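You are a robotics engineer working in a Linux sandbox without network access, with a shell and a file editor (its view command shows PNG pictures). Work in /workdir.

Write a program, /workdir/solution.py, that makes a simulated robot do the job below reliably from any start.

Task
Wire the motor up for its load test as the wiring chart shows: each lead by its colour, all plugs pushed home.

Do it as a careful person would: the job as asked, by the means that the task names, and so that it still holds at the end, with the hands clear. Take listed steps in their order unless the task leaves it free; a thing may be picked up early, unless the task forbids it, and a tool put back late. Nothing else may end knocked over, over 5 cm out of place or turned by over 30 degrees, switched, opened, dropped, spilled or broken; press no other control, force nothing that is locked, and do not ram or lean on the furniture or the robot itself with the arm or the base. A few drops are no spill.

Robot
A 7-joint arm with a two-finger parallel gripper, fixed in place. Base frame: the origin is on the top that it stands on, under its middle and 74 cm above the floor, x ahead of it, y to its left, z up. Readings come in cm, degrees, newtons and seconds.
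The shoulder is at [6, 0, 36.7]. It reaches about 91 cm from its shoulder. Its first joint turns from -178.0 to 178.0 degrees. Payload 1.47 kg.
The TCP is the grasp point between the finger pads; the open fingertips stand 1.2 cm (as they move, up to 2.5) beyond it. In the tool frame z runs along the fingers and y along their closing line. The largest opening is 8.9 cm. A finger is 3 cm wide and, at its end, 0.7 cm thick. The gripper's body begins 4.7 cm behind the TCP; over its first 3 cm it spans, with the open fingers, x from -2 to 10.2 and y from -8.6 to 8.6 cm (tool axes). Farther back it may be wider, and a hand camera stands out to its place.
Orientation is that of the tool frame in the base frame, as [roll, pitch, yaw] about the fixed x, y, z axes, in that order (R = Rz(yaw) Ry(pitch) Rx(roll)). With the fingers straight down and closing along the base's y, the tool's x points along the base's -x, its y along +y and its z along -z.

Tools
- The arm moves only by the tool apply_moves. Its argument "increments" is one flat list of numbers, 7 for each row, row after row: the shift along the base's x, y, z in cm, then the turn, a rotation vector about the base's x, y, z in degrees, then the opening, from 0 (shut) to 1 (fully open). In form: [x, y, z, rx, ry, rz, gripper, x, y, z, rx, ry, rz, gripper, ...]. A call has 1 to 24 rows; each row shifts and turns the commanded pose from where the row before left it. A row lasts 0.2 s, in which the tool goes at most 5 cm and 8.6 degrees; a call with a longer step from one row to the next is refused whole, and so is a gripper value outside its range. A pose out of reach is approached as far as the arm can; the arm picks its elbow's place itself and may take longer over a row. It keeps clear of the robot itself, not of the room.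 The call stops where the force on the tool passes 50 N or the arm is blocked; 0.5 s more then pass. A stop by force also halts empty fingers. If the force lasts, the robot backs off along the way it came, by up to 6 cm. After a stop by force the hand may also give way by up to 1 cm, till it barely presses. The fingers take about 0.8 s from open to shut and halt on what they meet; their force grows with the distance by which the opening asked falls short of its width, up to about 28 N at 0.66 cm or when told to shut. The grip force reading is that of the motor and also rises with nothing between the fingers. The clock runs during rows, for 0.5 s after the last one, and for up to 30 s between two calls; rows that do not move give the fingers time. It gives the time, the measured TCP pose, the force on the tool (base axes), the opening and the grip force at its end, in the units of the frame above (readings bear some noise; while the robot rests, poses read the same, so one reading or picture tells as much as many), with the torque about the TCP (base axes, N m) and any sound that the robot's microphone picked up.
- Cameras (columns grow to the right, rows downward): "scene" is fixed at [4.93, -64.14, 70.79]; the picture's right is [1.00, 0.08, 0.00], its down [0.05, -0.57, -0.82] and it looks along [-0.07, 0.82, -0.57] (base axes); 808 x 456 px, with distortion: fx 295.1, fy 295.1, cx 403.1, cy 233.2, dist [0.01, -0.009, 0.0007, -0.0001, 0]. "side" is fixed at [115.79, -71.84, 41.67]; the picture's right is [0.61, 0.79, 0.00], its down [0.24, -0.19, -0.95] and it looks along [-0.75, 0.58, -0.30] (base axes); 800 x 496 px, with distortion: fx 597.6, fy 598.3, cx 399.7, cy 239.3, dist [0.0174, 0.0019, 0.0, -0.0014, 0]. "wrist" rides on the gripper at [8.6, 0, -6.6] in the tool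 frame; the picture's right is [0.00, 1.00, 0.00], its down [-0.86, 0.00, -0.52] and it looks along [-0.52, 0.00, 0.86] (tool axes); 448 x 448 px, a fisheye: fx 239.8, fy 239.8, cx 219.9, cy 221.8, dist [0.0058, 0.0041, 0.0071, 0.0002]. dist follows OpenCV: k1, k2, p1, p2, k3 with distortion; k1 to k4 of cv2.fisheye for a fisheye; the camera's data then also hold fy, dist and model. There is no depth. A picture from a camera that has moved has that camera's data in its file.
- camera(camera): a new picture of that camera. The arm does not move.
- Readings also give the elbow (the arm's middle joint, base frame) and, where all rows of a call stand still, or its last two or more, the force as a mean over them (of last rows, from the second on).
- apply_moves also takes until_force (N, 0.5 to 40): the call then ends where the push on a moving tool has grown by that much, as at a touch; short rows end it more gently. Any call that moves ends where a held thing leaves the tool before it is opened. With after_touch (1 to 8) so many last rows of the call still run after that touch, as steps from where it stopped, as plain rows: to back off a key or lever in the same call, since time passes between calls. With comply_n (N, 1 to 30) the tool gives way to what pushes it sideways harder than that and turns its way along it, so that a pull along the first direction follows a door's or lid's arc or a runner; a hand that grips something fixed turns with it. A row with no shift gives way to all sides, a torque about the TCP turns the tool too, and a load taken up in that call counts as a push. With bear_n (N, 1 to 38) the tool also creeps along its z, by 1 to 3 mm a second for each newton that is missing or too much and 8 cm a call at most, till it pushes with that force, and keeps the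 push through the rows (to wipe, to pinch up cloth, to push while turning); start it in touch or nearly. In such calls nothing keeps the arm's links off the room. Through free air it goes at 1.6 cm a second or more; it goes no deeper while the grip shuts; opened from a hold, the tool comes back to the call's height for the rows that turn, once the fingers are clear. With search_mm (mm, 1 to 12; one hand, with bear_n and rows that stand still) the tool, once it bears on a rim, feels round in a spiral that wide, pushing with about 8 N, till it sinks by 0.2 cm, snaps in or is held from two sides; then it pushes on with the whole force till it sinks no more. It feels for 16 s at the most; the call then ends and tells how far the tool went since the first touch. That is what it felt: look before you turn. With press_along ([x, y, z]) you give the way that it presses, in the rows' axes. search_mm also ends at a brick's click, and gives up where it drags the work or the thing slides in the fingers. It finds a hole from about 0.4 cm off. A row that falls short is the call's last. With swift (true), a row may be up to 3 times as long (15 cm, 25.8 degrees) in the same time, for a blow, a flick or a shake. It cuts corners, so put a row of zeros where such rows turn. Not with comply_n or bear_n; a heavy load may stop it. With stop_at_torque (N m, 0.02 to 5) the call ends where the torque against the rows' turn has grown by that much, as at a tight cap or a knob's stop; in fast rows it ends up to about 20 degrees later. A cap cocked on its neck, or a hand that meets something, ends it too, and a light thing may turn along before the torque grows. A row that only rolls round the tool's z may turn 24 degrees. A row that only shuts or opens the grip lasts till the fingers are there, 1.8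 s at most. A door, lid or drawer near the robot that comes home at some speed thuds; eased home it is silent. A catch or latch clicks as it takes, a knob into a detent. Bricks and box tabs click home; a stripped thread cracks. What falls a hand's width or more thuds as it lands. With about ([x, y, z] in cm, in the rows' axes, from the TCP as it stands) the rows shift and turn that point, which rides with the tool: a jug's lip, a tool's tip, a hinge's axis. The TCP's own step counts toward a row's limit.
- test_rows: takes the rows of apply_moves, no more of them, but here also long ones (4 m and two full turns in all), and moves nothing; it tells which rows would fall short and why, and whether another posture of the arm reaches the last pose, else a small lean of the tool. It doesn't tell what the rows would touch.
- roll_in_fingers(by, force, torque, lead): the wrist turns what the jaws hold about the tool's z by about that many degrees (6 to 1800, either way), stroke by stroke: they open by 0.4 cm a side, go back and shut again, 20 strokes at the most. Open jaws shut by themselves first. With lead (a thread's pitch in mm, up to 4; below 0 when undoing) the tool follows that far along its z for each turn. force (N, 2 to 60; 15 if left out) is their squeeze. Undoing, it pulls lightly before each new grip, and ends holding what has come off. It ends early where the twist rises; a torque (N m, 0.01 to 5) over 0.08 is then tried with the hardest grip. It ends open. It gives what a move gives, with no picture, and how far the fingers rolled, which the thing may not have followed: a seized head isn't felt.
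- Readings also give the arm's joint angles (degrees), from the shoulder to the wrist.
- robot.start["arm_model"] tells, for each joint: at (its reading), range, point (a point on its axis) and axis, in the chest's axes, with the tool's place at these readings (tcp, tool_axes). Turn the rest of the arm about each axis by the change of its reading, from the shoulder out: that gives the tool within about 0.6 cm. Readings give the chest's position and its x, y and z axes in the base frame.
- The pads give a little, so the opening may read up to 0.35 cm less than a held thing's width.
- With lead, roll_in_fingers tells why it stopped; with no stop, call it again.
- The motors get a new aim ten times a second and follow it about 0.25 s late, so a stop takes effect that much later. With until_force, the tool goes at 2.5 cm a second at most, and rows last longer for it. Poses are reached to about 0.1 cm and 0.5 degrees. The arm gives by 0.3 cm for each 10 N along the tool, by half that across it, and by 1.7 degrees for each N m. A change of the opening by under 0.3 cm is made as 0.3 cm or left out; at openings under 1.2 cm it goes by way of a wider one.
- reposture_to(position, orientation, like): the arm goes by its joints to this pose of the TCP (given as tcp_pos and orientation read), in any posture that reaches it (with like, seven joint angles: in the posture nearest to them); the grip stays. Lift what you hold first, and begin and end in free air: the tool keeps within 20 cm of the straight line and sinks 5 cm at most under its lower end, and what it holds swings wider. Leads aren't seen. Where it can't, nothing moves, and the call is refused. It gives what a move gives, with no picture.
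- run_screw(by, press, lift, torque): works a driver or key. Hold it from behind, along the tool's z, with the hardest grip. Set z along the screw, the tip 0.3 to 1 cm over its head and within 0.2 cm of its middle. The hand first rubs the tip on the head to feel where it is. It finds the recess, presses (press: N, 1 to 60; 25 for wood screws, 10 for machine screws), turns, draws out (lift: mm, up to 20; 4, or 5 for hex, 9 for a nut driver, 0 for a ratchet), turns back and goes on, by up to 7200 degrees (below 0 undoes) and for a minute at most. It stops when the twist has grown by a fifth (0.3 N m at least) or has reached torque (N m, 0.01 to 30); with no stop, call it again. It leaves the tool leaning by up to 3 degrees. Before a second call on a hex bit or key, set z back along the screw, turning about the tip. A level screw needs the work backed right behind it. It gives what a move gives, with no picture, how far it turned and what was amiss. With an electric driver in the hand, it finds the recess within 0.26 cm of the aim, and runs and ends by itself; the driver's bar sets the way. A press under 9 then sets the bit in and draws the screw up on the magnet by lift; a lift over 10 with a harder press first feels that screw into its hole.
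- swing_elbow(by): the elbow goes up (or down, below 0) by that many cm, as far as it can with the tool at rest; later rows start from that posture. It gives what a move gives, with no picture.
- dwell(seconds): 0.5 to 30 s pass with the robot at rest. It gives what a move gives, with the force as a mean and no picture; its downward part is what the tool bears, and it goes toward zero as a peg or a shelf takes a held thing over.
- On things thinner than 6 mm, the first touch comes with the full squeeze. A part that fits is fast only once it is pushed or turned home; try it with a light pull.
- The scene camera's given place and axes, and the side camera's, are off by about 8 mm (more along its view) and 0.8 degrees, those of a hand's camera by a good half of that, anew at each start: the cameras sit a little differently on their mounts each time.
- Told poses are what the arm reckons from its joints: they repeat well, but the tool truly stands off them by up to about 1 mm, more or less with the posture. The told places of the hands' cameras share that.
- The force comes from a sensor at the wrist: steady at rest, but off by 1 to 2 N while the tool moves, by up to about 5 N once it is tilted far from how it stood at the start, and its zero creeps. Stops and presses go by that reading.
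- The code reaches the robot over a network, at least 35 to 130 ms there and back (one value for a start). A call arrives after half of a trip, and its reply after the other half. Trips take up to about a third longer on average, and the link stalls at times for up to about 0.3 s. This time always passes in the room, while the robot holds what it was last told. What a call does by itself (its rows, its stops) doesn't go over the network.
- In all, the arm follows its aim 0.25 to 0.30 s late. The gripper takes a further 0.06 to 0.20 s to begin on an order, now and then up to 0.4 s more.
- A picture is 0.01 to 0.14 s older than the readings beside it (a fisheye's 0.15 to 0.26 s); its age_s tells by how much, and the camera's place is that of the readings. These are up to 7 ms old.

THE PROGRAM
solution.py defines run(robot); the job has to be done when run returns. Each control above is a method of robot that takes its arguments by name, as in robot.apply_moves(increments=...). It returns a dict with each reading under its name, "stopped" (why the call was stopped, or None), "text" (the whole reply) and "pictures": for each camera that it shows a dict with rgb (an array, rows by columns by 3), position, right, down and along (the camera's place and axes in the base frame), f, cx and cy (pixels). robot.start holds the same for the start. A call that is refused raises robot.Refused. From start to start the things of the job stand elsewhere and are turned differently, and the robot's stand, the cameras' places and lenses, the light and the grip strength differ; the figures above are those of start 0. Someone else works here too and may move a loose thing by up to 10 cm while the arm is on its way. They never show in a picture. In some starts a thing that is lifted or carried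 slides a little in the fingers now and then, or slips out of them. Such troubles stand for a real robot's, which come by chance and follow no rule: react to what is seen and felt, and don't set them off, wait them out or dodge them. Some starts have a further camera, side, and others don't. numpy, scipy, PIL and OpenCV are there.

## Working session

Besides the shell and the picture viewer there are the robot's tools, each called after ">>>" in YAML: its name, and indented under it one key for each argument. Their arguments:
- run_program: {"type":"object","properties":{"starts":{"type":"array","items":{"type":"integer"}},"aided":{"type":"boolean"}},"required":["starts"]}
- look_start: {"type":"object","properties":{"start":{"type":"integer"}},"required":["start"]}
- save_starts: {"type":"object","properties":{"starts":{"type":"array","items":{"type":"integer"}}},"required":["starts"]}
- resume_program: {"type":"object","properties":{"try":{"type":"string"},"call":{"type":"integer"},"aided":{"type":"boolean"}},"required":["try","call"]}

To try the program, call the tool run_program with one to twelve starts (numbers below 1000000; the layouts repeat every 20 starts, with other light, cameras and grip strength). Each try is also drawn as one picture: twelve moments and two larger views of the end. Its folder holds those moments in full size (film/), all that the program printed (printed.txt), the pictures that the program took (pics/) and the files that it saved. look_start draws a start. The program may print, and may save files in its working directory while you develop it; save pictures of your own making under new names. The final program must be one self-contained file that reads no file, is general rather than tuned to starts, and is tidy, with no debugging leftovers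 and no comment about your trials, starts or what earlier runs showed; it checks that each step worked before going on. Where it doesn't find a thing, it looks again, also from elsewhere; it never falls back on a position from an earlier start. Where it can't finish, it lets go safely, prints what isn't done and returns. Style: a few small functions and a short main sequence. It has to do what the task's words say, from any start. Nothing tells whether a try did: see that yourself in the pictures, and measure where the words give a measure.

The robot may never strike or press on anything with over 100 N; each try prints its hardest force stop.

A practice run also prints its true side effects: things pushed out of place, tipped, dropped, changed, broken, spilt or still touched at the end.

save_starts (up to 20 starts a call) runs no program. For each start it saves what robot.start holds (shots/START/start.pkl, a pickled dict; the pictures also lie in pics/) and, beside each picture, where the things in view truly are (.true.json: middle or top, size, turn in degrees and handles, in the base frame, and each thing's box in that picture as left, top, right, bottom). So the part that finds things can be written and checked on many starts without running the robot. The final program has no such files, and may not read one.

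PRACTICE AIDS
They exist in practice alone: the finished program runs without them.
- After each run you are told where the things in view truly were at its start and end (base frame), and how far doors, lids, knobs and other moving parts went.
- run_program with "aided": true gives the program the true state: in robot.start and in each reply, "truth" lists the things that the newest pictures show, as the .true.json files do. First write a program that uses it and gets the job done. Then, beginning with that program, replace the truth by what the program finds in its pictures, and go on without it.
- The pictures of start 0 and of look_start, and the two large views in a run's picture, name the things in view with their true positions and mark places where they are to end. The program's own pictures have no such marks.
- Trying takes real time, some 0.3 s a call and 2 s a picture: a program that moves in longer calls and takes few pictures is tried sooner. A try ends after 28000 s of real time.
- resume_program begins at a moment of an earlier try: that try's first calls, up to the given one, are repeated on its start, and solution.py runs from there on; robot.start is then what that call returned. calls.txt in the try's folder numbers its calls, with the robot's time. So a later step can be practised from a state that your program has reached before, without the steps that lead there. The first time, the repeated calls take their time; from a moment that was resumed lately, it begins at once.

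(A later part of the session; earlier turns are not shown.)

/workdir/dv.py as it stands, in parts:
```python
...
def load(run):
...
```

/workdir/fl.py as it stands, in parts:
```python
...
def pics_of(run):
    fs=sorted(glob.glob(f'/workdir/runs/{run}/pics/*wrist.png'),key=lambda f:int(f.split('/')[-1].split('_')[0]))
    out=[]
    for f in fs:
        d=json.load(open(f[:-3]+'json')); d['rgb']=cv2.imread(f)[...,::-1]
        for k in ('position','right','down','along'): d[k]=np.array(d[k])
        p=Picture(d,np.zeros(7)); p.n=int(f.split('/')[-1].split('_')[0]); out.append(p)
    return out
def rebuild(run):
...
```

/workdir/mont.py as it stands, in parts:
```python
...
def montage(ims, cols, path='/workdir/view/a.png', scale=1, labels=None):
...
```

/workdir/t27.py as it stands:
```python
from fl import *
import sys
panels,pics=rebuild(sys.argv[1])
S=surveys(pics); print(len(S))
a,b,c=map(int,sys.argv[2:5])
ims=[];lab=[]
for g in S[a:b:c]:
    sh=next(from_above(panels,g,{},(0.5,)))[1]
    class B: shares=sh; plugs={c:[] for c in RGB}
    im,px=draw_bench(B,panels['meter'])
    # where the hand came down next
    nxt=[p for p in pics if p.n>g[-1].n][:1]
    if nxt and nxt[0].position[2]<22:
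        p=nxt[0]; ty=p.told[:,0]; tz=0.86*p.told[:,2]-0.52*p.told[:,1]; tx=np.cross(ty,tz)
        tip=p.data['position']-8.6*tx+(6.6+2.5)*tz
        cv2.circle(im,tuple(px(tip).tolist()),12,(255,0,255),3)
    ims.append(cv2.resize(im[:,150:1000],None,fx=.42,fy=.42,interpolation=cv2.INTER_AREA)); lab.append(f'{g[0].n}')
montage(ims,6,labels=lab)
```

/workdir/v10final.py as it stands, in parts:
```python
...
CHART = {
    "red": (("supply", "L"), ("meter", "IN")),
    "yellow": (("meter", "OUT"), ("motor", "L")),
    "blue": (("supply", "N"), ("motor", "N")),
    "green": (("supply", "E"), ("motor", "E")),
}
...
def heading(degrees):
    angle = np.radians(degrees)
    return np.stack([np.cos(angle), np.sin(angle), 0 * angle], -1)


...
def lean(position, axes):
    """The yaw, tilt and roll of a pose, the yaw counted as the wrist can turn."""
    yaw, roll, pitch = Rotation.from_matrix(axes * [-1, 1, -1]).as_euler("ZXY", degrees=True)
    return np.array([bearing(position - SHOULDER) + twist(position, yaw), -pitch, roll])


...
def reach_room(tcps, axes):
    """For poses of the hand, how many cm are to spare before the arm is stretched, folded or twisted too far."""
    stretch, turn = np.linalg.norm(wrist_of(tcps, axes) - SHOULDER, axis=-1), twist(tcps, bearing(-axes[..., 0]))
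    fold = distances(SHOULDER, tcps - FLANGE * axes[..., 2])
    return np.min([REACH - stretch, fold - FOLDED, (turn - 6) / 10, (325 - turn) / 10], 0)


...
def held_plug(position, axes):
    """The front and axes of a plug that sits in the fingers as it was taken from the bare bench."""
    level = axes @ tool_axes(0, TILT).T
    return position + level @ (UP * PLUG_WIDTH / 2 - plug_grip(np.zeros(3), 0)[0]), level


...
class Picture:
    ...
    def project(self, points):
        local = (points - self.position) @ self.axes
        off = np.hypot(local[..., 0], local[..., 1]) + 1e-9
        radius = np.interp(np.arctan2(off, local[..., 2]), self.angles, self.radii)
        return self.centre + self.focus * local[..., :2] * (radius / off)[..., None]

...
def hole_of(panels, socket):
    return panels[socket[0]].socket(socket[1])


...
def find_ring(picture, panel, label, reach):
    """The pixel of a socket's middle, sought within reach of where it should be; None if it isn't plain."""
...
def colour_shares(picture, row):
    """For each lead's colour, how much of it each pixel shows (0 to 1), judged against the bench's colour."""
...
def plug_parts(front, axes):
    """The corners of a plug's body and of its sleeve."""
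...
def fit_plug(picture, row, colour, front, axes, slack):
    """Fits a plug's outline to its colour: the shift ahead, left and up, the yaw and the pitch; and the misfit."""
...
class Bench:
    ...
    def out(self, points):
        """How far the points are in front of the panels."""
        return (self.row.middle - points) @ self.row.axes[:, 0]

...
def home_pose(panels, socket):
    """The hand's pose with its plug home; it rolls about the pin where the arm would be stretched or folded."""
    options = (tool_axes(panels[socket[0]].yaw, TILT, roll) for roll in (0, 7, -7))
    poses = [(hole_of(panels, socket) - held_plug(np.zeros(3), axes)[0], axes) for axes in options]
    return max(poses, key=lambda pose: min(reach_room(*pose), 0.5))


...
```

View /workdir/view/b.png

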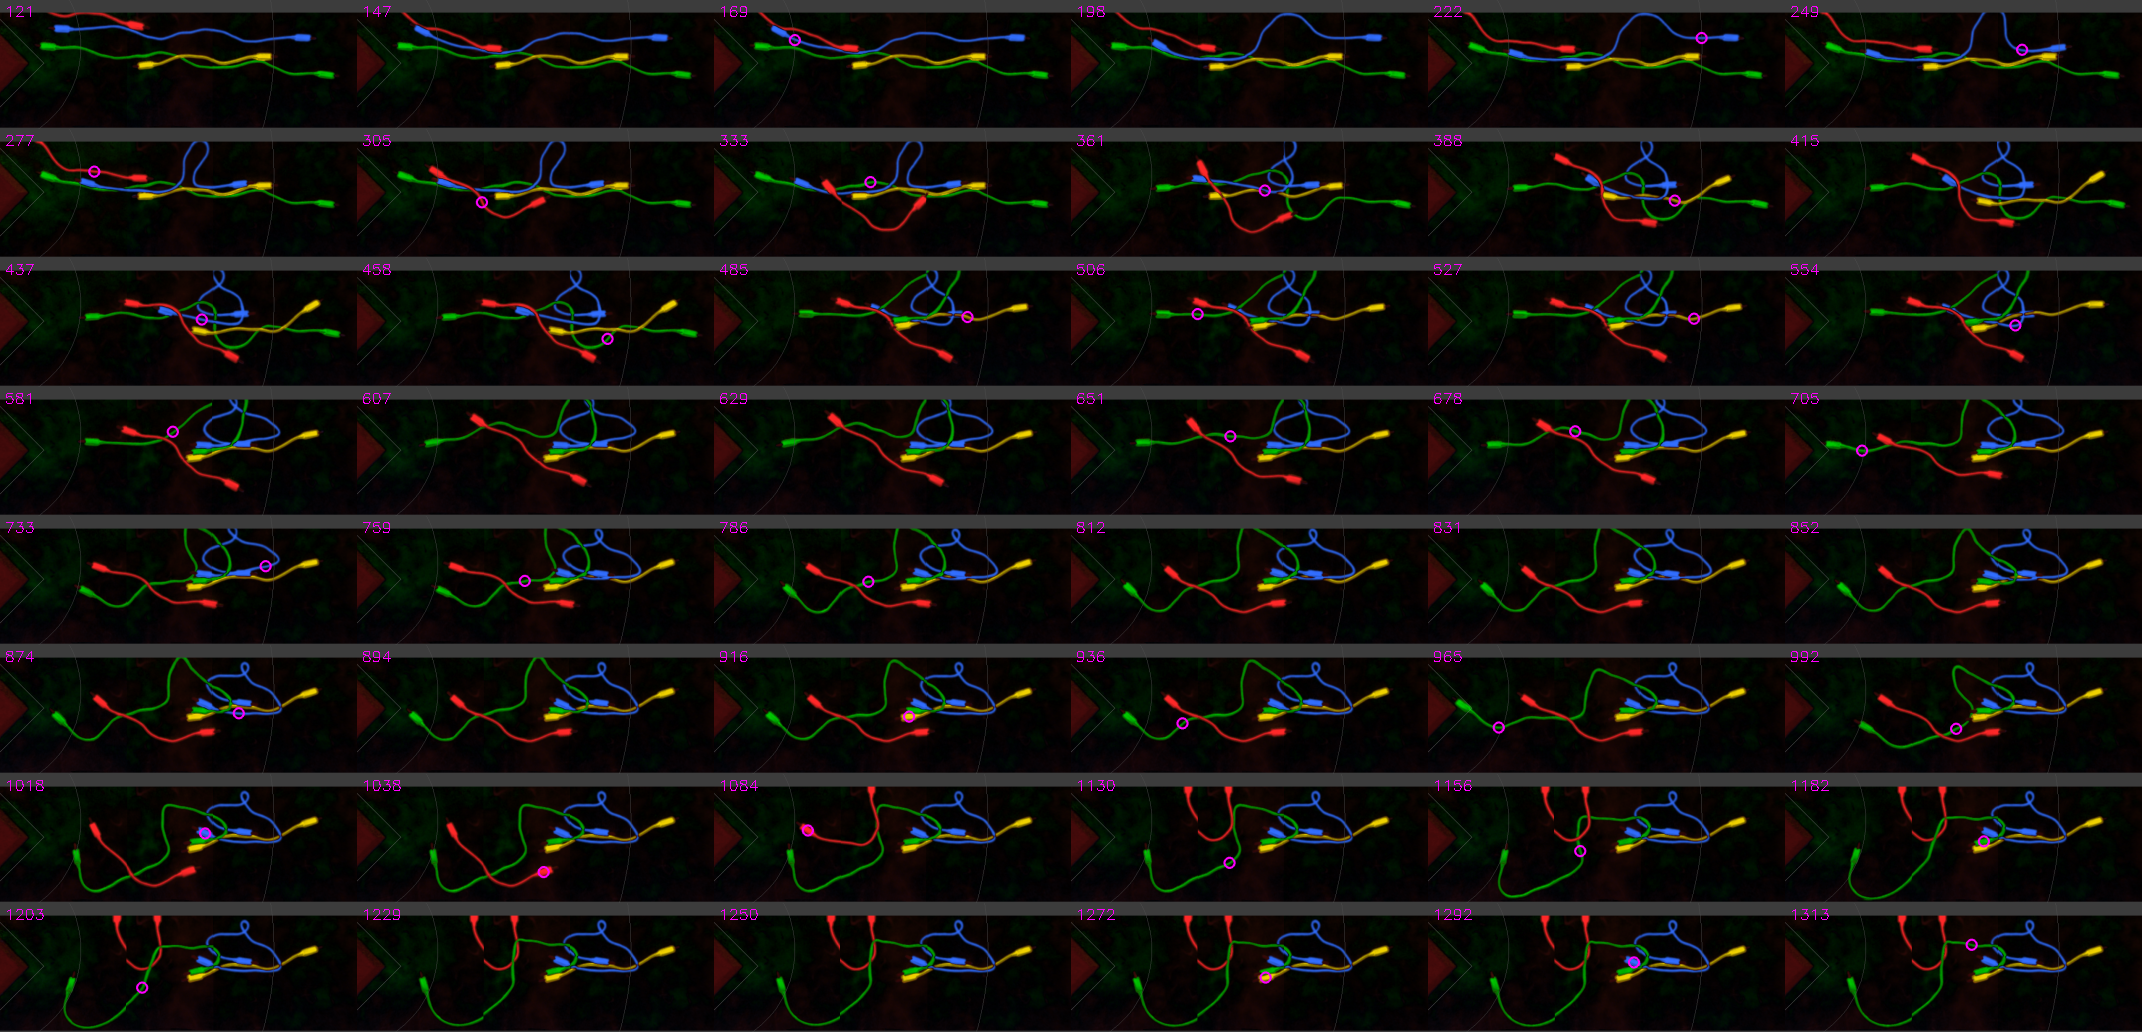

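View /workdir/view/c.png

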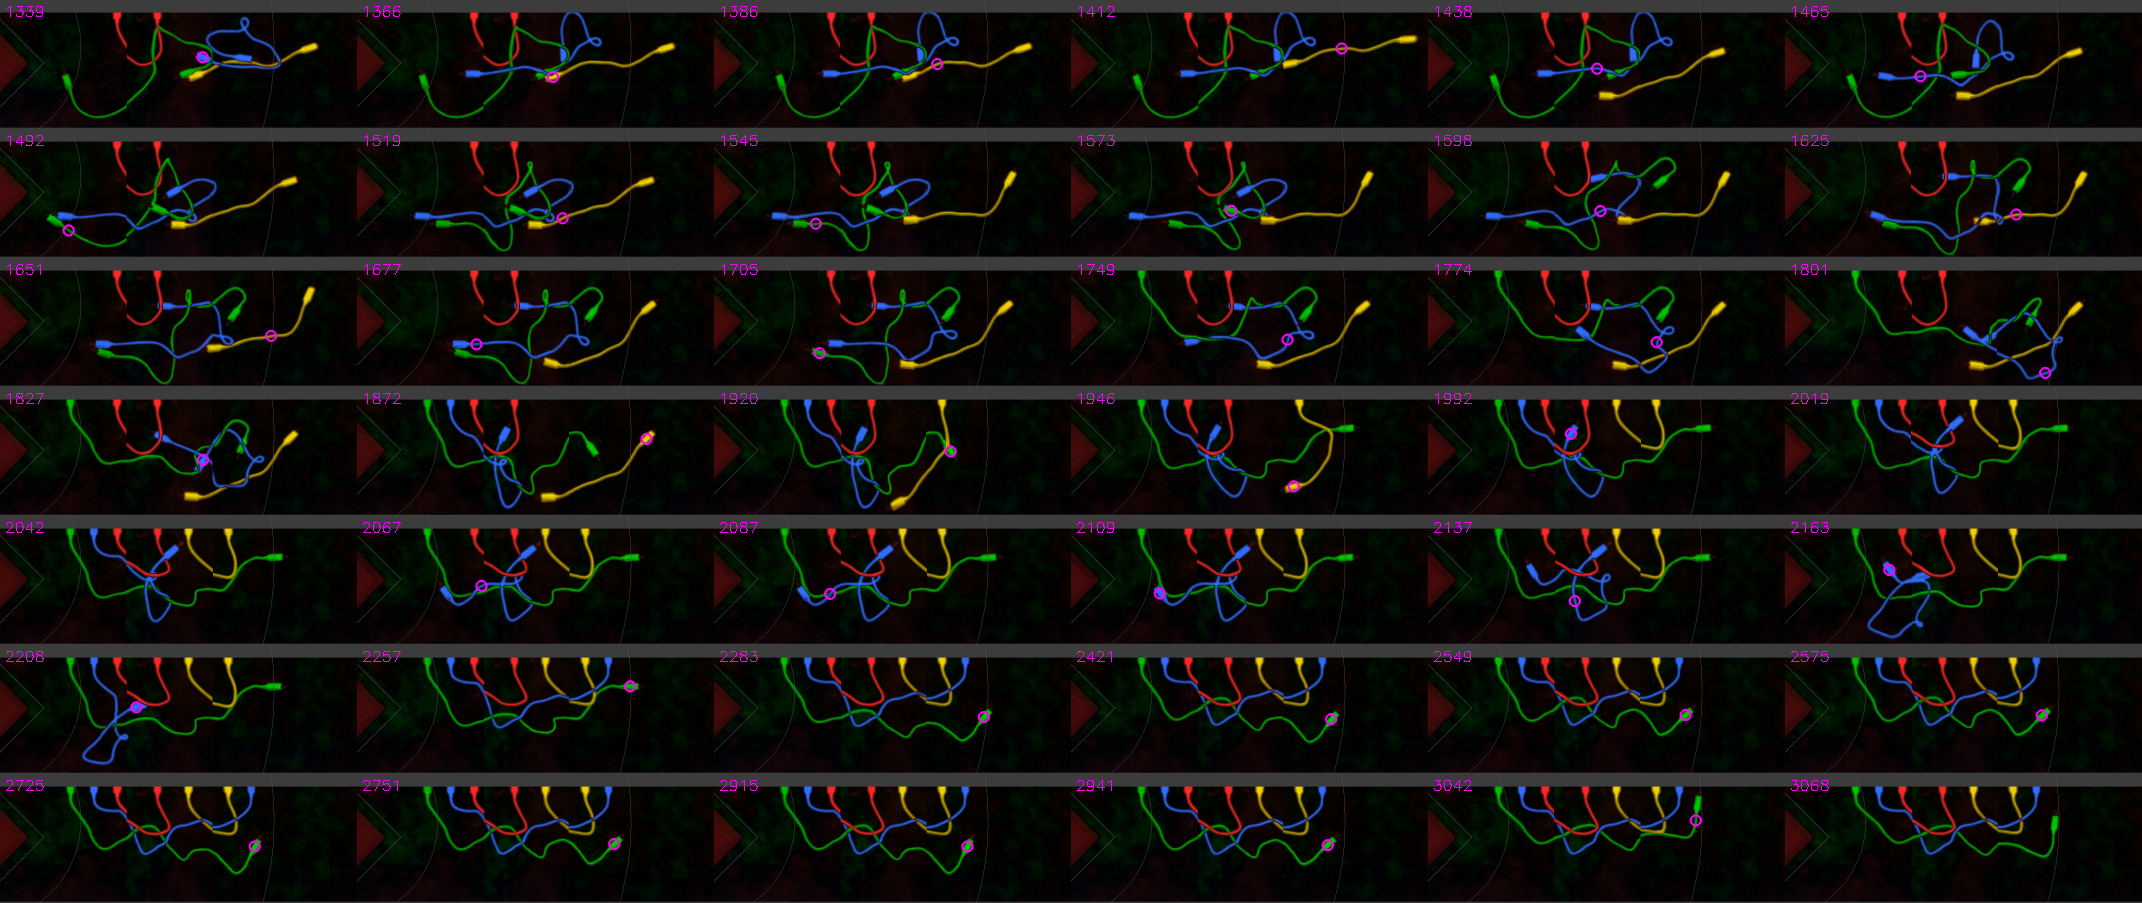

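```bash
cd /workdir && cat > t32.py <<'EOF'
from fl import *
import sys
panels,pics=rebuild(sys.argv[1])
print({n:(p.middle[:2].round(2),round(p.yaw,2)) for n,p in panels.items()})
row=panels['meter']; ims=[];lab=[]
for p in pics:
    ty=p.told[:,0]; tz=0.86*p.told[:,2]-0.52*p.told[:,1]; tz/=np.linalg.norm(tz); tx=np.cross(ty,tz); ax=np.column_stack([tx,ty,tz])
    tcp=p.data['position']-8.6*tx+6.6*tz
    for c in CHART:
      for s in CHART[c]:
        home,axes=home_pose(panels,s)
        if np.linalg.norm(tcp-(home-3*row.axes[:,0]))<1.2:
            front,level=held_plug(tcp,ax)
            v,m=fit_plug(p,row,c,front,level,[0.002,0.3,1,0.01,20])
            h=hole_of(panels,s); r=find_ring(p,panels[s[0]],s[1],0.6)
            print(p.n,s,'tcp off',((tcp-home)@row.axes).round(2),'lean',(lean(tcp,ax)-[row.yaw,0,0]).round(1),'reach',reach_room(home,axes).round(2),'fit',v.round(2),round(m,2),'ring',None if r is None else (r-p.project(h)).round(1))
            c0=p.project(h).astype(int); im=p.rgb.astype(np.uint8).copy(); k=4
            im=cv2.resize(im[c0[1]-70:c0[1]+30,c0[0]-50:c0[0]+50],None,fx=k,fy=k,interpolation=cv2.INTER_CUBIC)
            circ=h+0.87*heading(np.arange(0,360,30))[:,[2,0,1]]@panels[s[0]].axes.T
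            for q in p.project(circ): cv2.circle(im,tuple(((q-[c0[0]-50,c0[1]-70]+.5)*k).astype(int).tolist()),2,(255,0,255),-1)
            ims.append(im);lab.append(f'{p.n} {s}')
montage(ims,5,labels=lab)
EOF
python t32.py 033_start242
```

```text
{'supply': (array([ 31.05, -12.72]), np.float64(45.0)), 'meter': (array([ 44.49, -26.15]), np.float64(45.0)), 'motor': (array([ 57.93, -39.59]), np.float64(44.95))}
1061 ('meter', 'IN') tcp off [-3.15  0.04  0.02] lean [ 0.  17.1 -0.1] reach 7.58 fit [ 0.    0.05  0.11 -0.    1.03] 0.01 ring None
1107 ('supply', 'L') tcp off [-3.11  0.07  0.05] lean [-0.1 17.  -0. ] reach 7.3 fit [0.   0.05 0.1  0.   2.72] 0.01 ring None
1728 ('supply', 'E') tcp off [-3.06  0.05  0.01] lean [-0.1 17.2  7.2] reach 3.59 fit [ 0.    0.03 -0.16  0.   -2.58] 0.03 ring None
1849 ('supply', 'N') tcp off [-3.05  0.01  0.01] lean [-0.2 17.  -0. ] reach 5.23 fit [ 0.    0.04 -0.05  0.    4.73] 0.01 ring None
1894 ('motor', 'L') tcp off [-3.13  0.11 -0.04] lean [-0.3 17.   0. ] reach 7.81 fit [ 0.    0.04  0.05 -0.   -0.18] 0.01 ring None
1968 ('meter', 'OUT') tcp off [-3.06  0.03  0.05] lean [-0.  17.  -0.1] reach 7.68 fit [0.   0.05 0.04 0.   0.29] 0.01 ring None
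2185 ('supply', 'N') tcp off [-3.1   0.09  0.07] lean [-0.1 16.9 -0. ] reach 5.23 fit [ 0.    0.05 -0.25  0.   -7.1 ] 0.07 ring None
2230 ('motor', 'N') tcp off [-3.1  -0.04  0.06] lean [-0.1 17.  -0.3] reach 5.81 fit [ 0.    0.06 -0.15 -0.   -3.46] 0.02 ring None
2305 ('motor', 'E') tcp off [-3.05  0.06  0.  ] lean [-0.1 17.2 -0.2] reach 1.04 fit [ 0.    0.08 -0.21 -0.   -2.35] 0.21 ring None
2443 ('motor', 'E') tcp off [-3.14  0.05  0.06] lean [ 0.2 16.9  0.2] reach 1.04 fit [ 0.    0.08 -0.26 -0.   -3.37] 0.19 ring None
2598 ('motor', 'E') tcp off [-3.07  0.    0.02] lean [ 0.2 16.9  0.1] reach 1.04 fit [ 0.    0.1  -0.19 -0.   -2.24] 0.23 ring None
2773 ('motor', 'E') tcp off [-3.13  0.07  0.1 ] lean [-0.1 17.1  0. ] reach 1.04 fit [ 0.    0.09 -0.25 -0.   -3.28] 0.24 ring None
2963 ('motor', 'E') tcp off [-3.12  0.03  0.03] lean [-0.3 16.7 -0.2] reach 1.04 fit [ 0.    0.09 -0.24 -0.   -3.12] 0.22 ring None
```

View /workdir/view/a.png

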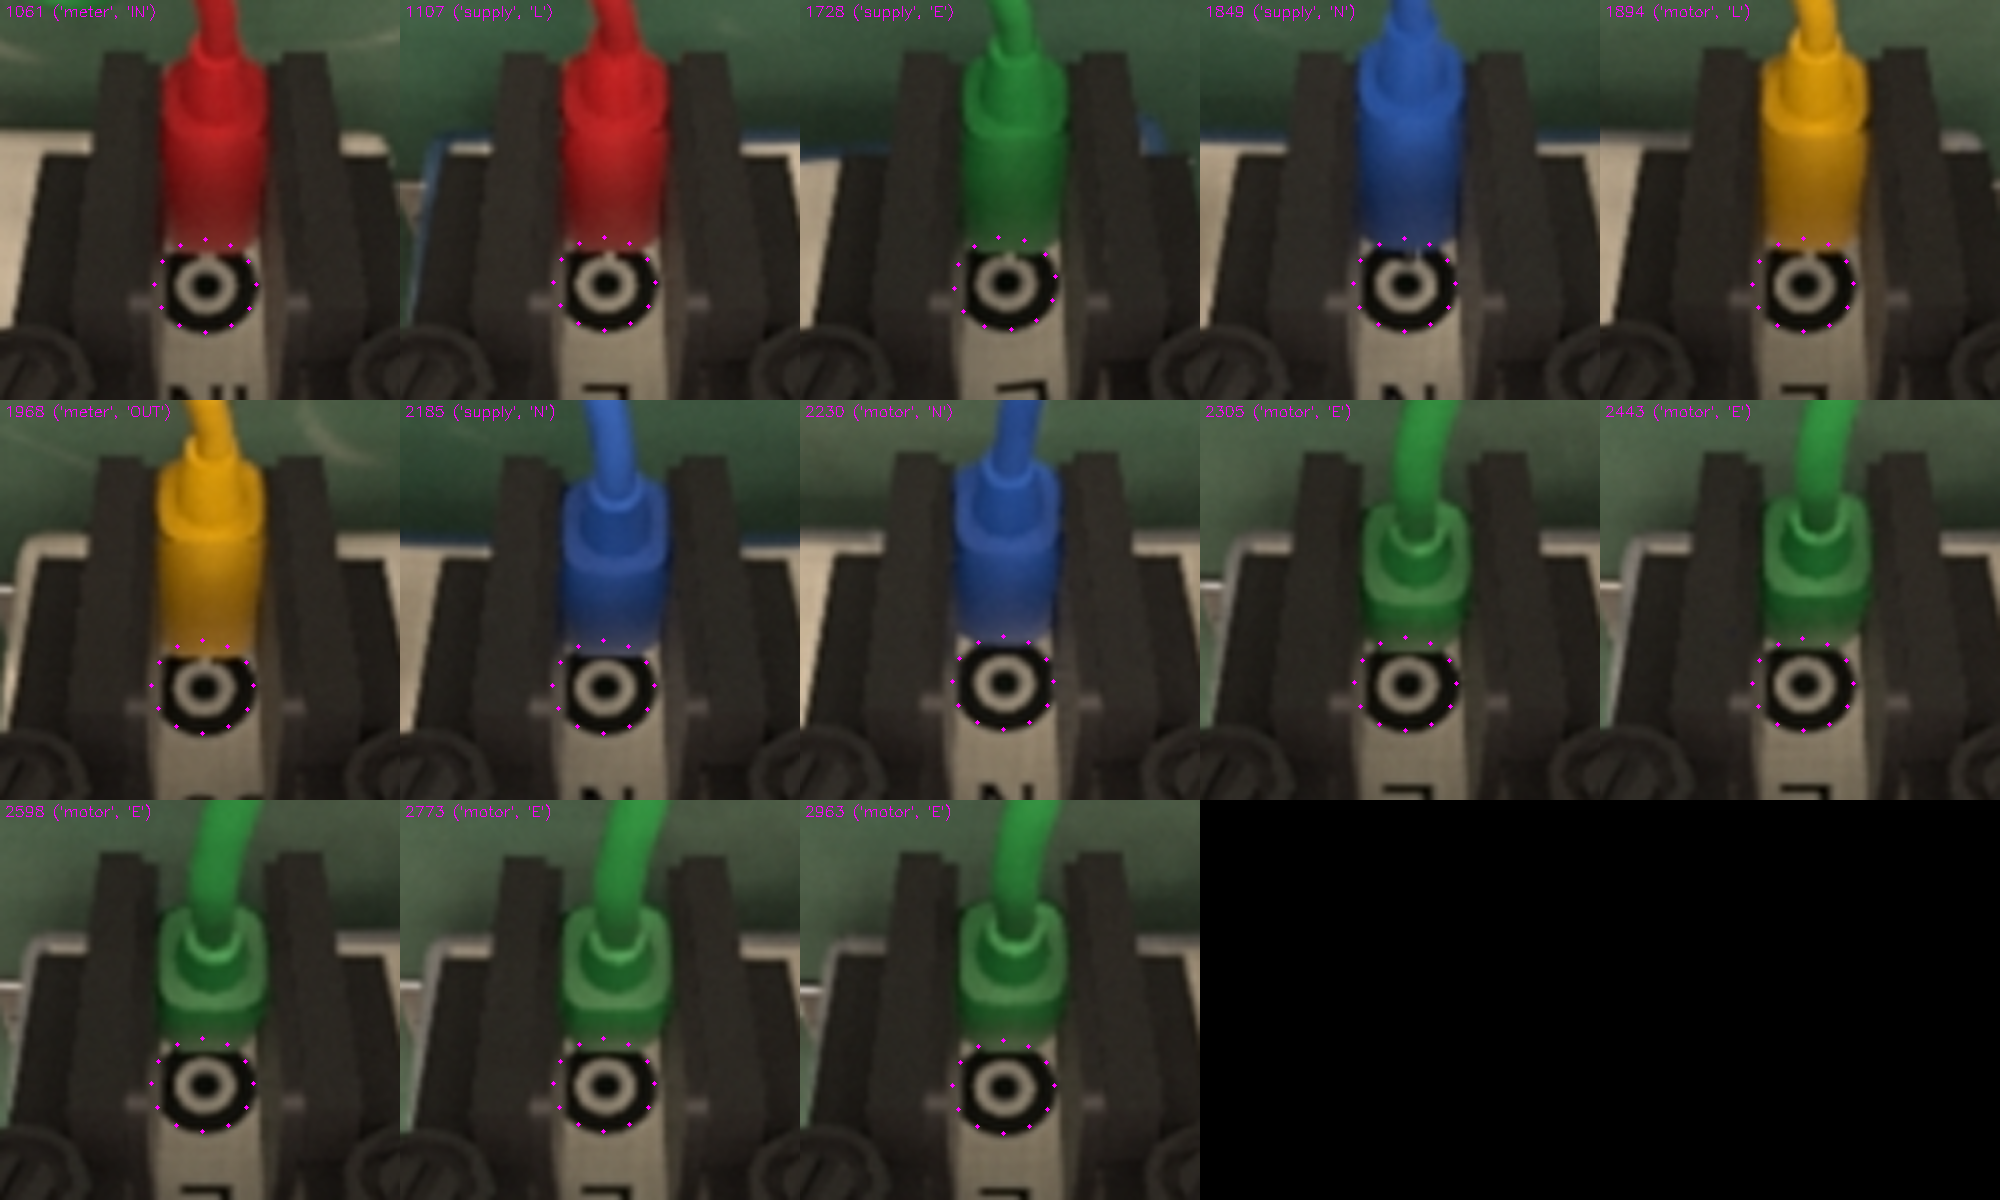

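```bash
cd /workdir && cat > t33.py <<'EOF'
from fl import *
import sys
def inhand(run):
    panels,pics=rebuild(run); row=panels['meter']; out=[]
    for p in pics:
        ty=p.told[:,0]; tz=0.86*p.told[:,2]-0.52*p.told[:,1]; tz/=np.linalg.norm(tz); tx=np.cross(ty,tz); ax=np.column_stack([tx,ty,tz])
        tcp=p.data['position']-8.6*tx+6.6*tz
        for c in CHART:
          for s in CHART[c]:
            home,axes=home_pose(panels,s)
            if np.linalg.norm(tcp-(home-3*row.axes[:,0]))<1.2 and abs(ax-axes).max()<.05: out.append((run,p,row,c,s,tcp,ax))
    return out
def draw(p,row,c,front,level,v,k=4):
    shares=colour_shares(p,row)
    light = shares[c] * cv2.GaussianBlur(p.rgb, (0, 0), 0.6).max(2)
    filled = light / np.maximum(ndimage.maximum_filter(light, 7), 1)
    filled *= ndimage.maximum_filter(shares[c], 3) > 0.35
    c0=p.project(front).astype(int); o=np.array([c0[0]-25,c0[1]-60])
    def crop(im): return cv2.resize(im[o[1]:o[1]+80,o[0]:o[0]+50],None,fx=k,fy=k,interpolation=cv2.INTER_NEAREST)
    g=lambda a: cv2.cvtColor((np.clip(a,0,1)*255).astype(np.uint8),cv2.COLOR_GRAY2RGB)
    ims=[crop(p.rgb.astype(np.uint8)),crop(g(shares[c])),crop(g(filled*1.6-.3))]
    turn = Rotation.from_euler("ZY", [v[3], -v[4]], degrees=True).as_matrix()
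    for part in plug_parts(front+level@v[:3],level@turn):
        q=p.project(part); h=q[ConvexHull(q).vertices]
        for im in ims[::2]: cv2.polylines(im,[((h-o+.5)*k).astype(np.int32)],True,(255,0,255),1)
    return np.hstack(ims)
if __name__=='__main__':
    D=inhand('033_start242'); pickle.dump(D,open('ih242.pkl','wb'))
    ims=[];lab=[]
    for run,p,row,c,s,tcp,ax in D[2:3]+D[6:11]:
        front,level=held_plug(tcp,ax)
        v,m=fit_plug(p,row,c,front,level,[0.002,0.3,1,0.01,20])
        ims.append(draw(p,row,c,front,level,v));lab.append(f'{p.n} {v[[2,4]].round(2)} {m:.2f}')
    montage(ims,3,labels=lab)
EOF
python t33.py
```

```text
(no output)
```

View /workdir/view/a.png

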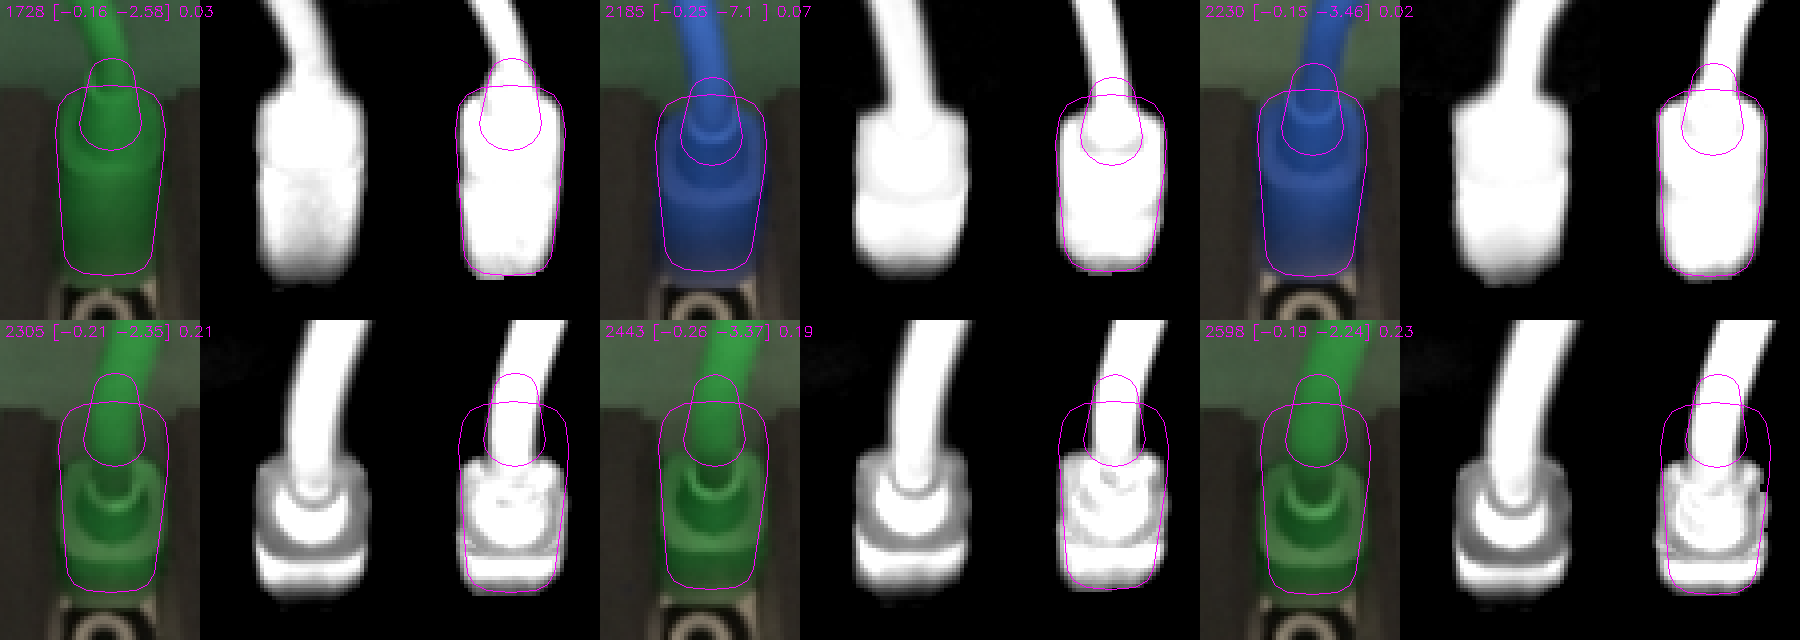

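```bash
cd /workdir && cat > t34.py <<'EOF'
from t33 import *
D=pickle.load(open('ih242.pkl','rb'))
ims=[];lab=[]
for run,p,row,c,s,tcp,ax in D[6:7]+D[8:10]:
    front,level=held_plug(tcp,ax)
    for p0 in (0,-8,-16,-24):
        turn=Rotation.from_euler("Y",-p0,degrees=True).as_matrix()
        f0=front+level@[0,0,np.radians(p0)*0.3]
        v,m=fit_plug(p,row,c,f0,level@turn,[0.002,0.3,1,0.01,20])
        print(p.n,p0,v.round(2),round(m,3))
        ims.append(draw(p,row,c,f0,level@turn,v,3));lab.append(f'{p.n} {p0} {v[[2,4]].round(2)} {m:.2f}')
montage(ims,4,labels=lab)
EOF
python t34.py
```

```text
2185 0 [ 0.    0.05 -0.25  0.   -7.1 ] 0.068
2185 -8 [ 0.    0.05 -0.2   0.    0.22] 0.054
2185 -16 [ 0.    0.05 -0.16  0.    7.31] 0.04
2185 -24 [ 0.    0.05 -0.12  0.   15.31] 0.041
2305 0 [ 0.    0.08 -0.21 -0.   -2.35] 0.209
2305 -8 [ 0.    0.07 -0.16 -0.    2.61] 0.191
2305 -16 [ 0.    0.06 -0.12 -0.    7.59] 0.167
2305 -24 [  0.     0.06  -1.23   0.   -21.04] 0.101
2443 0 [ 0.    0.08 -0.26 -0.   -3.37] 0.19
2443 -8 [ 0.    0.07 -0.22 -0.    1.51] 0.167
2443 -16 [ 0.    0.06 -0.18 -0.    6.55] 0.139
2443 -24 [ 0.    0.06 -0.19 -0.    7.5 ] 0.092
```

View /workdir/view/a.png

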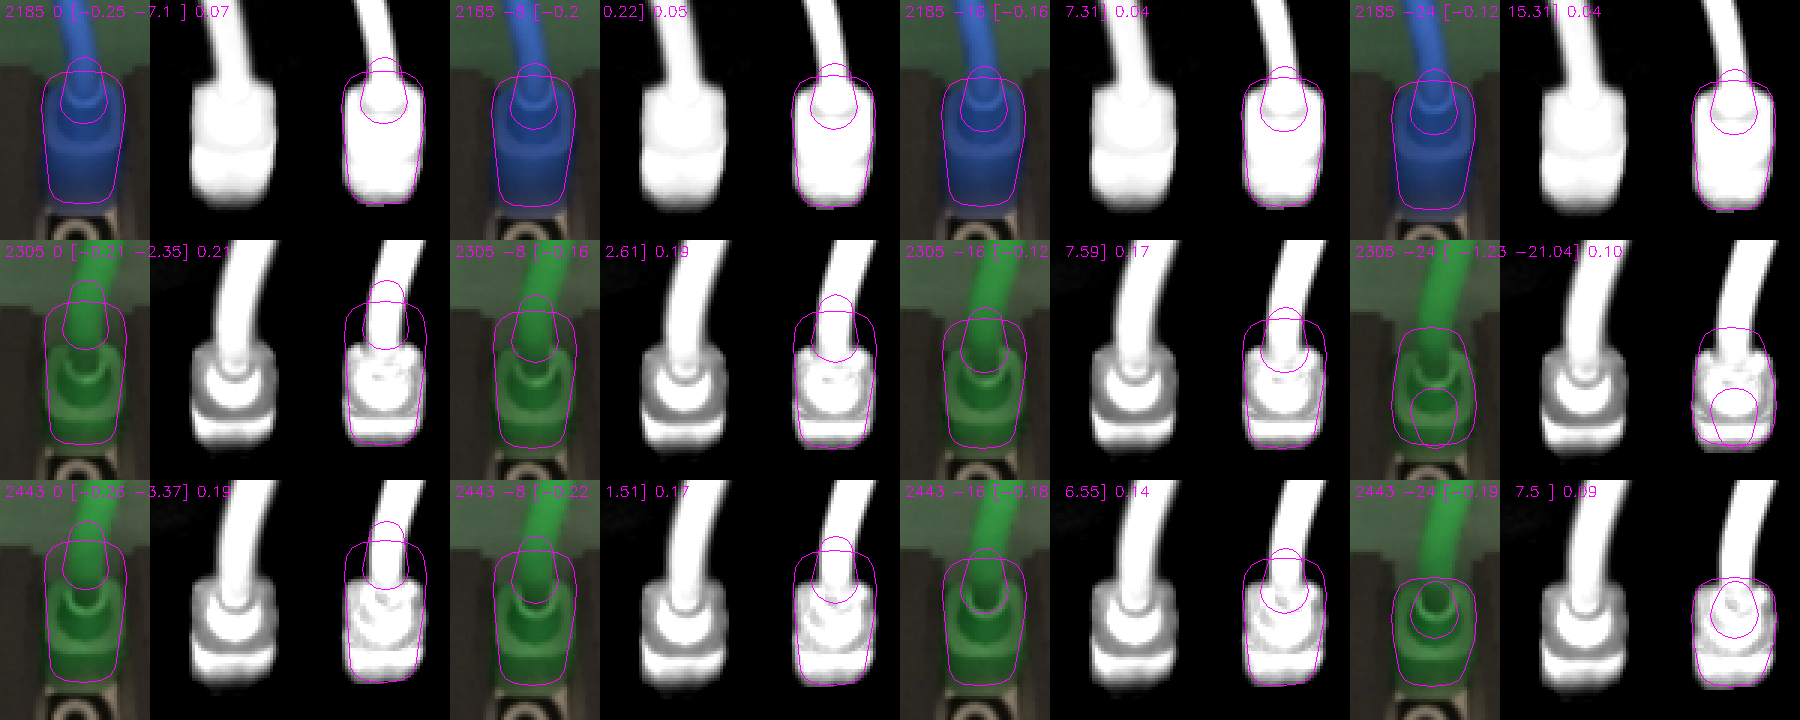

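```bash
cd /workdir && awk '{$1="";$2="";$3=""; print}' runs/033_start247/calls.txt | sort | uniq -c; ls runs/033_start247/pics | tr '\n' ' ' | sed 's/_wrist.json//g; s/[0-9]*_wrist.png//g' | fold -w 200; python t27.py 033_start247 0 24 1; ls runs/033_start247/film; python t32.py 033_start247 | cut -c1-170;  python t27.py 033_start247 0 24 1
```

```text
    401    apply_moves
     78    camera
     78    dwell
     71    reposture_to
000_scene.json 000_scene.png 000_side.json 000_side.png 000  007  015  025  033  045  056  066  079  086  093  099  105  111  117  124  130  135  139  143  159  162  166  173  188  191  195  203  218 
 221  224  232  241  265  268  271  277  287  311  315  318  325  339  342  346  352  362  389  392  396  402  412  436  439  444  451  460  482  485  488  495  508  511  515  522  531  559  562  566 
 573  582  625  628  631  638  647  674  677  681  14
00_0s.png
01_57s.png
02_106s.png
03_143s.png
04_218s.png
05_313s.png
06_439s.png
07_615s.png
08_847s.png
09_991s.png
10_1166s.png
11_1320s.png
{'supply': (array([30.96,  2.95]), np.float64(90.15)), 'meter': (array([49.95,  2.96]), np.float64(90.04)), 'motor': (array([68.96,  2.98]), np.float64(90.04))}
241 ('supply', 'L') tcp off [-3.02  0.07  0.06] lean [ 0.3 16.8  0.1] reach 8.34 fit [-0.    0.04 -0.03 -0.    3.91] 0.01 ring None
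287 ('meter', 'IN') tcp off [-3.06 -0.    0.01] lean [-0.1 16.9  0.2] reach 8.35 fit [ 0.    0.04  0.18 -0.    3.85] 0.02 ring None
362 ('motor', 'L') tcp off [-3.09  0.03 -0.07] lean [ 0.1 16.9  0.2] reach 8.36 fit [ 0.    0.04  0.08 -0.    1.42] 0.01 ring None
412 ('meter', 'OUT') tcp off [-3.11  0.08 -0.05] lean [ 0.2 16.9  0.1] reach 8.36 fit [ 0.    0.04 -0.07  0.   -0.36] 0.01 ring None
460 ('supply', 'N') tcp off [-3.09  0.01  0.09] lean [ 0.3 17.1  0.1] reach 4.41 fit [ 0.    0.04 -0.18 -0.   -1.88] 0.01 ring None
531 ('motor', 'N') tcp off [-3.07  0.1  -0.02] lean [ 0.2 16.9  0.1] reach 7.2 fit [ 0.    0.04  0.09 -0.    2.24] 0.01 ring None
582 ('supply', 'E') tcp off [-3.07  0.05  0.07] lean [-0.  16.9  7.1] reach 2.83 fit [ 0.    0.02 -0.25 -0.   -3.07] 0.02 ring None
647 ('motor', 'E') tcp off [-3.15  0.03  0.08] lean [-0.1 17.1 -0.2] reach 2.46 fit [ 0.    0.05 -0.07 -0.   -1.2 ] 0.02 ring None
14
```

View /workdir/view/a.png

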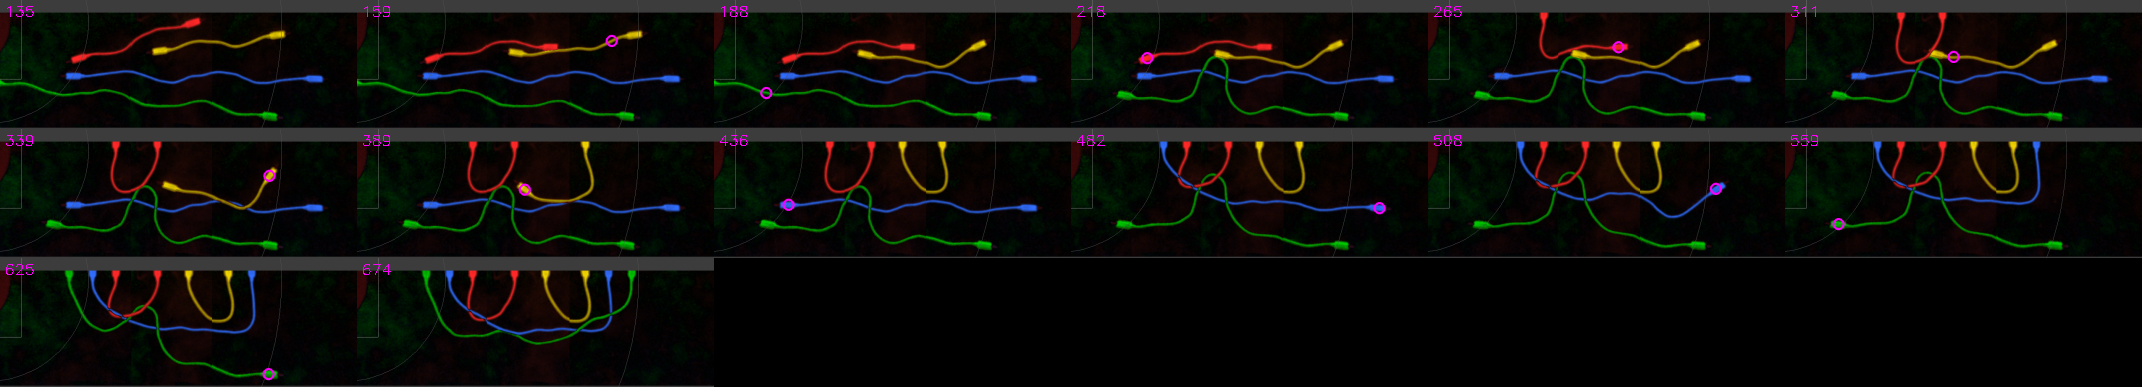

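```bash
cd /workdir && head -62 runs/033_start247/calls.txt | paste - - - - | column -t | cut -c1-200; python - <<'EOF'
from fl import *
ims=[];lab=[]
for p in pics_of('033_start247')[:8]:
    ty=p.told[:,0]; tz=0.86*p.told[:,2]-0.52*p.told[:,1]; tz/=np.linalg.norm(tz); tx=np.cross(ty,tz); ax=np.column_stack([tx,ty,tz])
    tcp=p.data['position']-8.6*tx+6.6*tz
    print(p.n,tcp.round(1),lean(tcp,ax).round())
    ims.append(p.rgb.astype(np.uint8)); lab.append(str(p.n))
montage(ims,4,labels=lab,scale=.8)
EOF
```

```text
0 [ 42.5 -18.1  32.3] [ 0. -0.  0.]
7 [ 28.2 -35.6  40.1] [60. 10.  0.]
15 [ 33.  -10.2  14.1] [90.  0.  0.]
25 [ 46.9 -32.1  40.1] [85. 10. -0.]
33 [ 33.  -10.2  14.1] [90.  0.  0.]
45 [ 33.  -19.2  14.1] [90. -0.  0.]
56 [ 64.9 -18.2  14. ] [90. -0. -0.]
66 [ 65.  -10.2  14.1] [90. -0. -0.]bash: column: command not found
```

View /workdir/view/a.png

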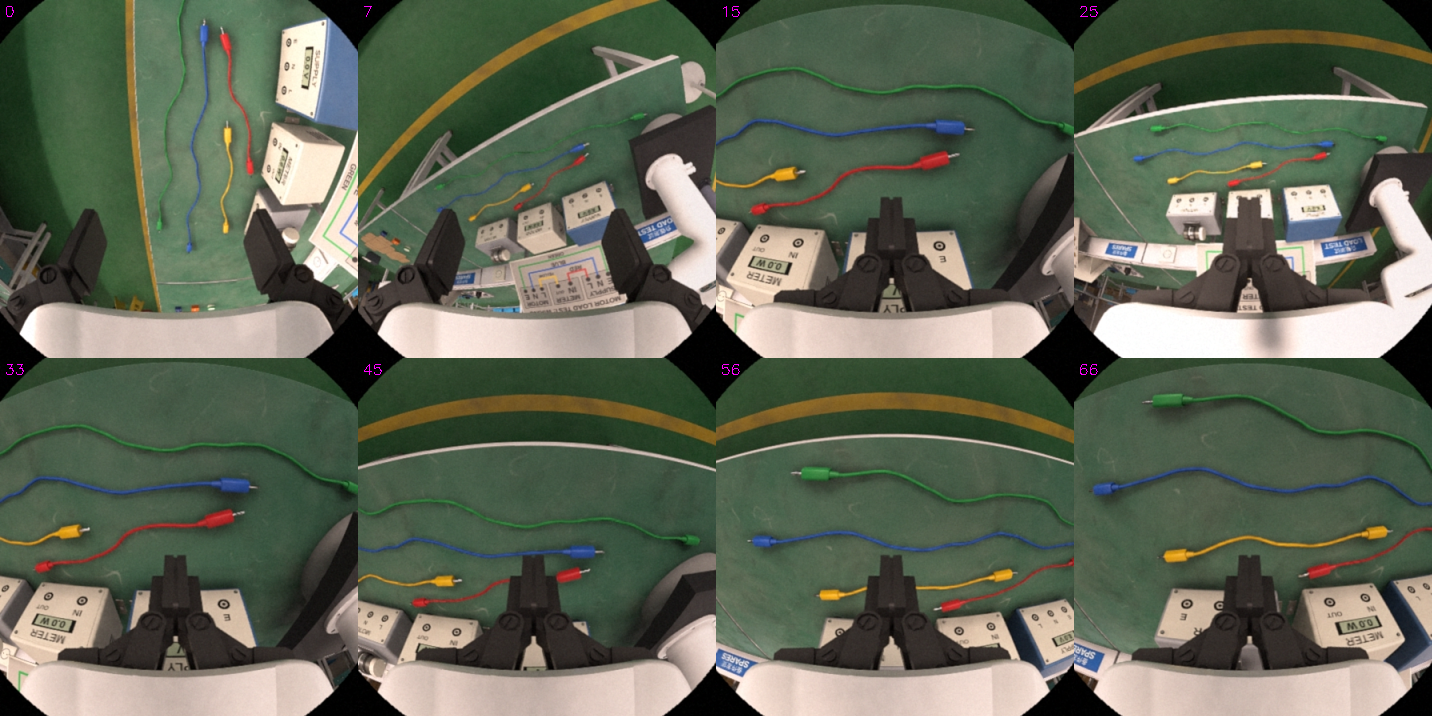

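```bash
cd /workdir && head -26 runs/033_start247/calls.txt | tr '\n' ';'; echo; python - <<'EOF'
import pickle,glob,re,collections
import numpy as np
C=collections.Counter()
for d in sorted(glob.glob('/workdir/runs/02[679]_start*')+glob.glob('/workdir/runs/032_start*')):
    LOG,KEEP=pickle.load(open(d+'/log.pkl','rb'))
    for i,(n,name,k,r) in enumerate(LOG):
        if k.get('until_force')==3 and r.get('stopped') and n<70:
            C[re.sub(r'; the comm.*','',r['stopped'])]+=1
        if r.get('stopped') and 'limit' in r['stopped']:
            print(d,n,k.get('until_force'),np.reshape(k['increments'],(-1,7))[0].round(2),len(k['increments'])//7,r['text'][:700]); print('prev',LOG[i-1][3].get('tcp_pos'),LOG[i-1][3].get('contact_force'))
for k,v in C.most_common(12): print(v,k)
n,name,k,r=[x for x in LOG if x[2].get('until_force')==3][0]; print(r['text'])
EOF
```

```text
1 6.5 s apply_moves;2 9.1 s reposture_to;3 12.5 s apply_moves;4 13.5 s dwell;5 13.6 s camera;6 15.8 s apply_moves;7 17.0 s reposture_to;8 18.0 s apply_moves;9 29.0 s apply_moves;10 30.0 s dwell;11 30.1 s camera;12 35.0 s apply_moves;13 38.8 s apply_moves;14 57.1 s apply_moves;15 59.6 s reposture_to;16 63.8 s apply_moves;17 64.8 s dwell;18 64.8 s camera;19 66.4 s apply_moves;20 68.0 s reposture_to;21 69.0 s apply_moves;22 79.9 s apply_moves;23 80.9 s dwell;24 81.0 s camera;25 85.9 s apply_moves;26 89.7 s apply_moves;
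/workdir/runs/026_start50 274 7 [0. 0. 3. 0. 0. 0. 0.] 2 time_s: 680.3
tcp_pos: [40.81, -27.27, 3.89]
orientation: [179.6, 16.0, -7.7]
contact_force: [0.8, 0.4, 2.6]
ft_torque: [-0.02, 0.07, 0.03]
finger_gap: 0.29
finger_force: 27.7
joint angles: [-27.9, 36.1, -7.3, 119.4, -5.0, 39.0, -22.4]
elbow: [24.7, -10.6, 57.3]
joints allow a turn about the tool's z of: [240.0, -190.0]
chest position: [-0.0, 0.01, 36.68]
chest axes: [[1.0, 0.0, 0.0001], [0.0, 1.0, -0.0001], [-0.0001, 0.0001, 1.0]]
heard: thud
stops so far: 1, the hardest at 50 N
stopped in row 1: the force on the tool passed its limit at 50 N (the readings are from after the stop); the commanded pose is now the measured one
prev [40.39, -27.15, 2.98] [-0.8, 0.5, 0.4]
96 stopped in row 16: the force on the tool changed by as much as was asked
24 stopped in row 15: the force on the tool changed by as much as was asked
15 stopped in row 17: the force on the tool changed by as much as was asked
4 stopped in row 18: the force on the tool changed by as much as was asked
2 stopped in row 19: the force on the tool changed by as much as was asked
2 stopped in row 20: the force on the tool changed by as much as was asked
1 stopped in row 12: the force on the tool changed by as much as was asked
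time_s: 41.2
tcp_pos: [34.81, -17.28, 2.12]
orientation: [-179.9, -0.3, -90.0]
contact_force: [0.7, -0.1, 0.3]
ft_torque: [0.03, 0.04, 0.0]
finger_gap: 0.0
finger_force: 19.4
joint angles: [-30.3, 25.7, -0.4, 153.1, 0.4, 1.1, 58.9]
elbow: [21.0, -8.81, 60.8]
joints allow a turn about the tool's z of: [170.0, -290.0]
chest position: [-0.0, -0.01, 36.68]
chest axes: [[1.0, 0.0, 0.0], [0.0, 1.0, 0.0], [0.0, 0.0, 1.0]]
stopped in row 18: the force on the tool changed by as much as was asked; the commanded pose now lies on the row's line, as far along as the tool got
```

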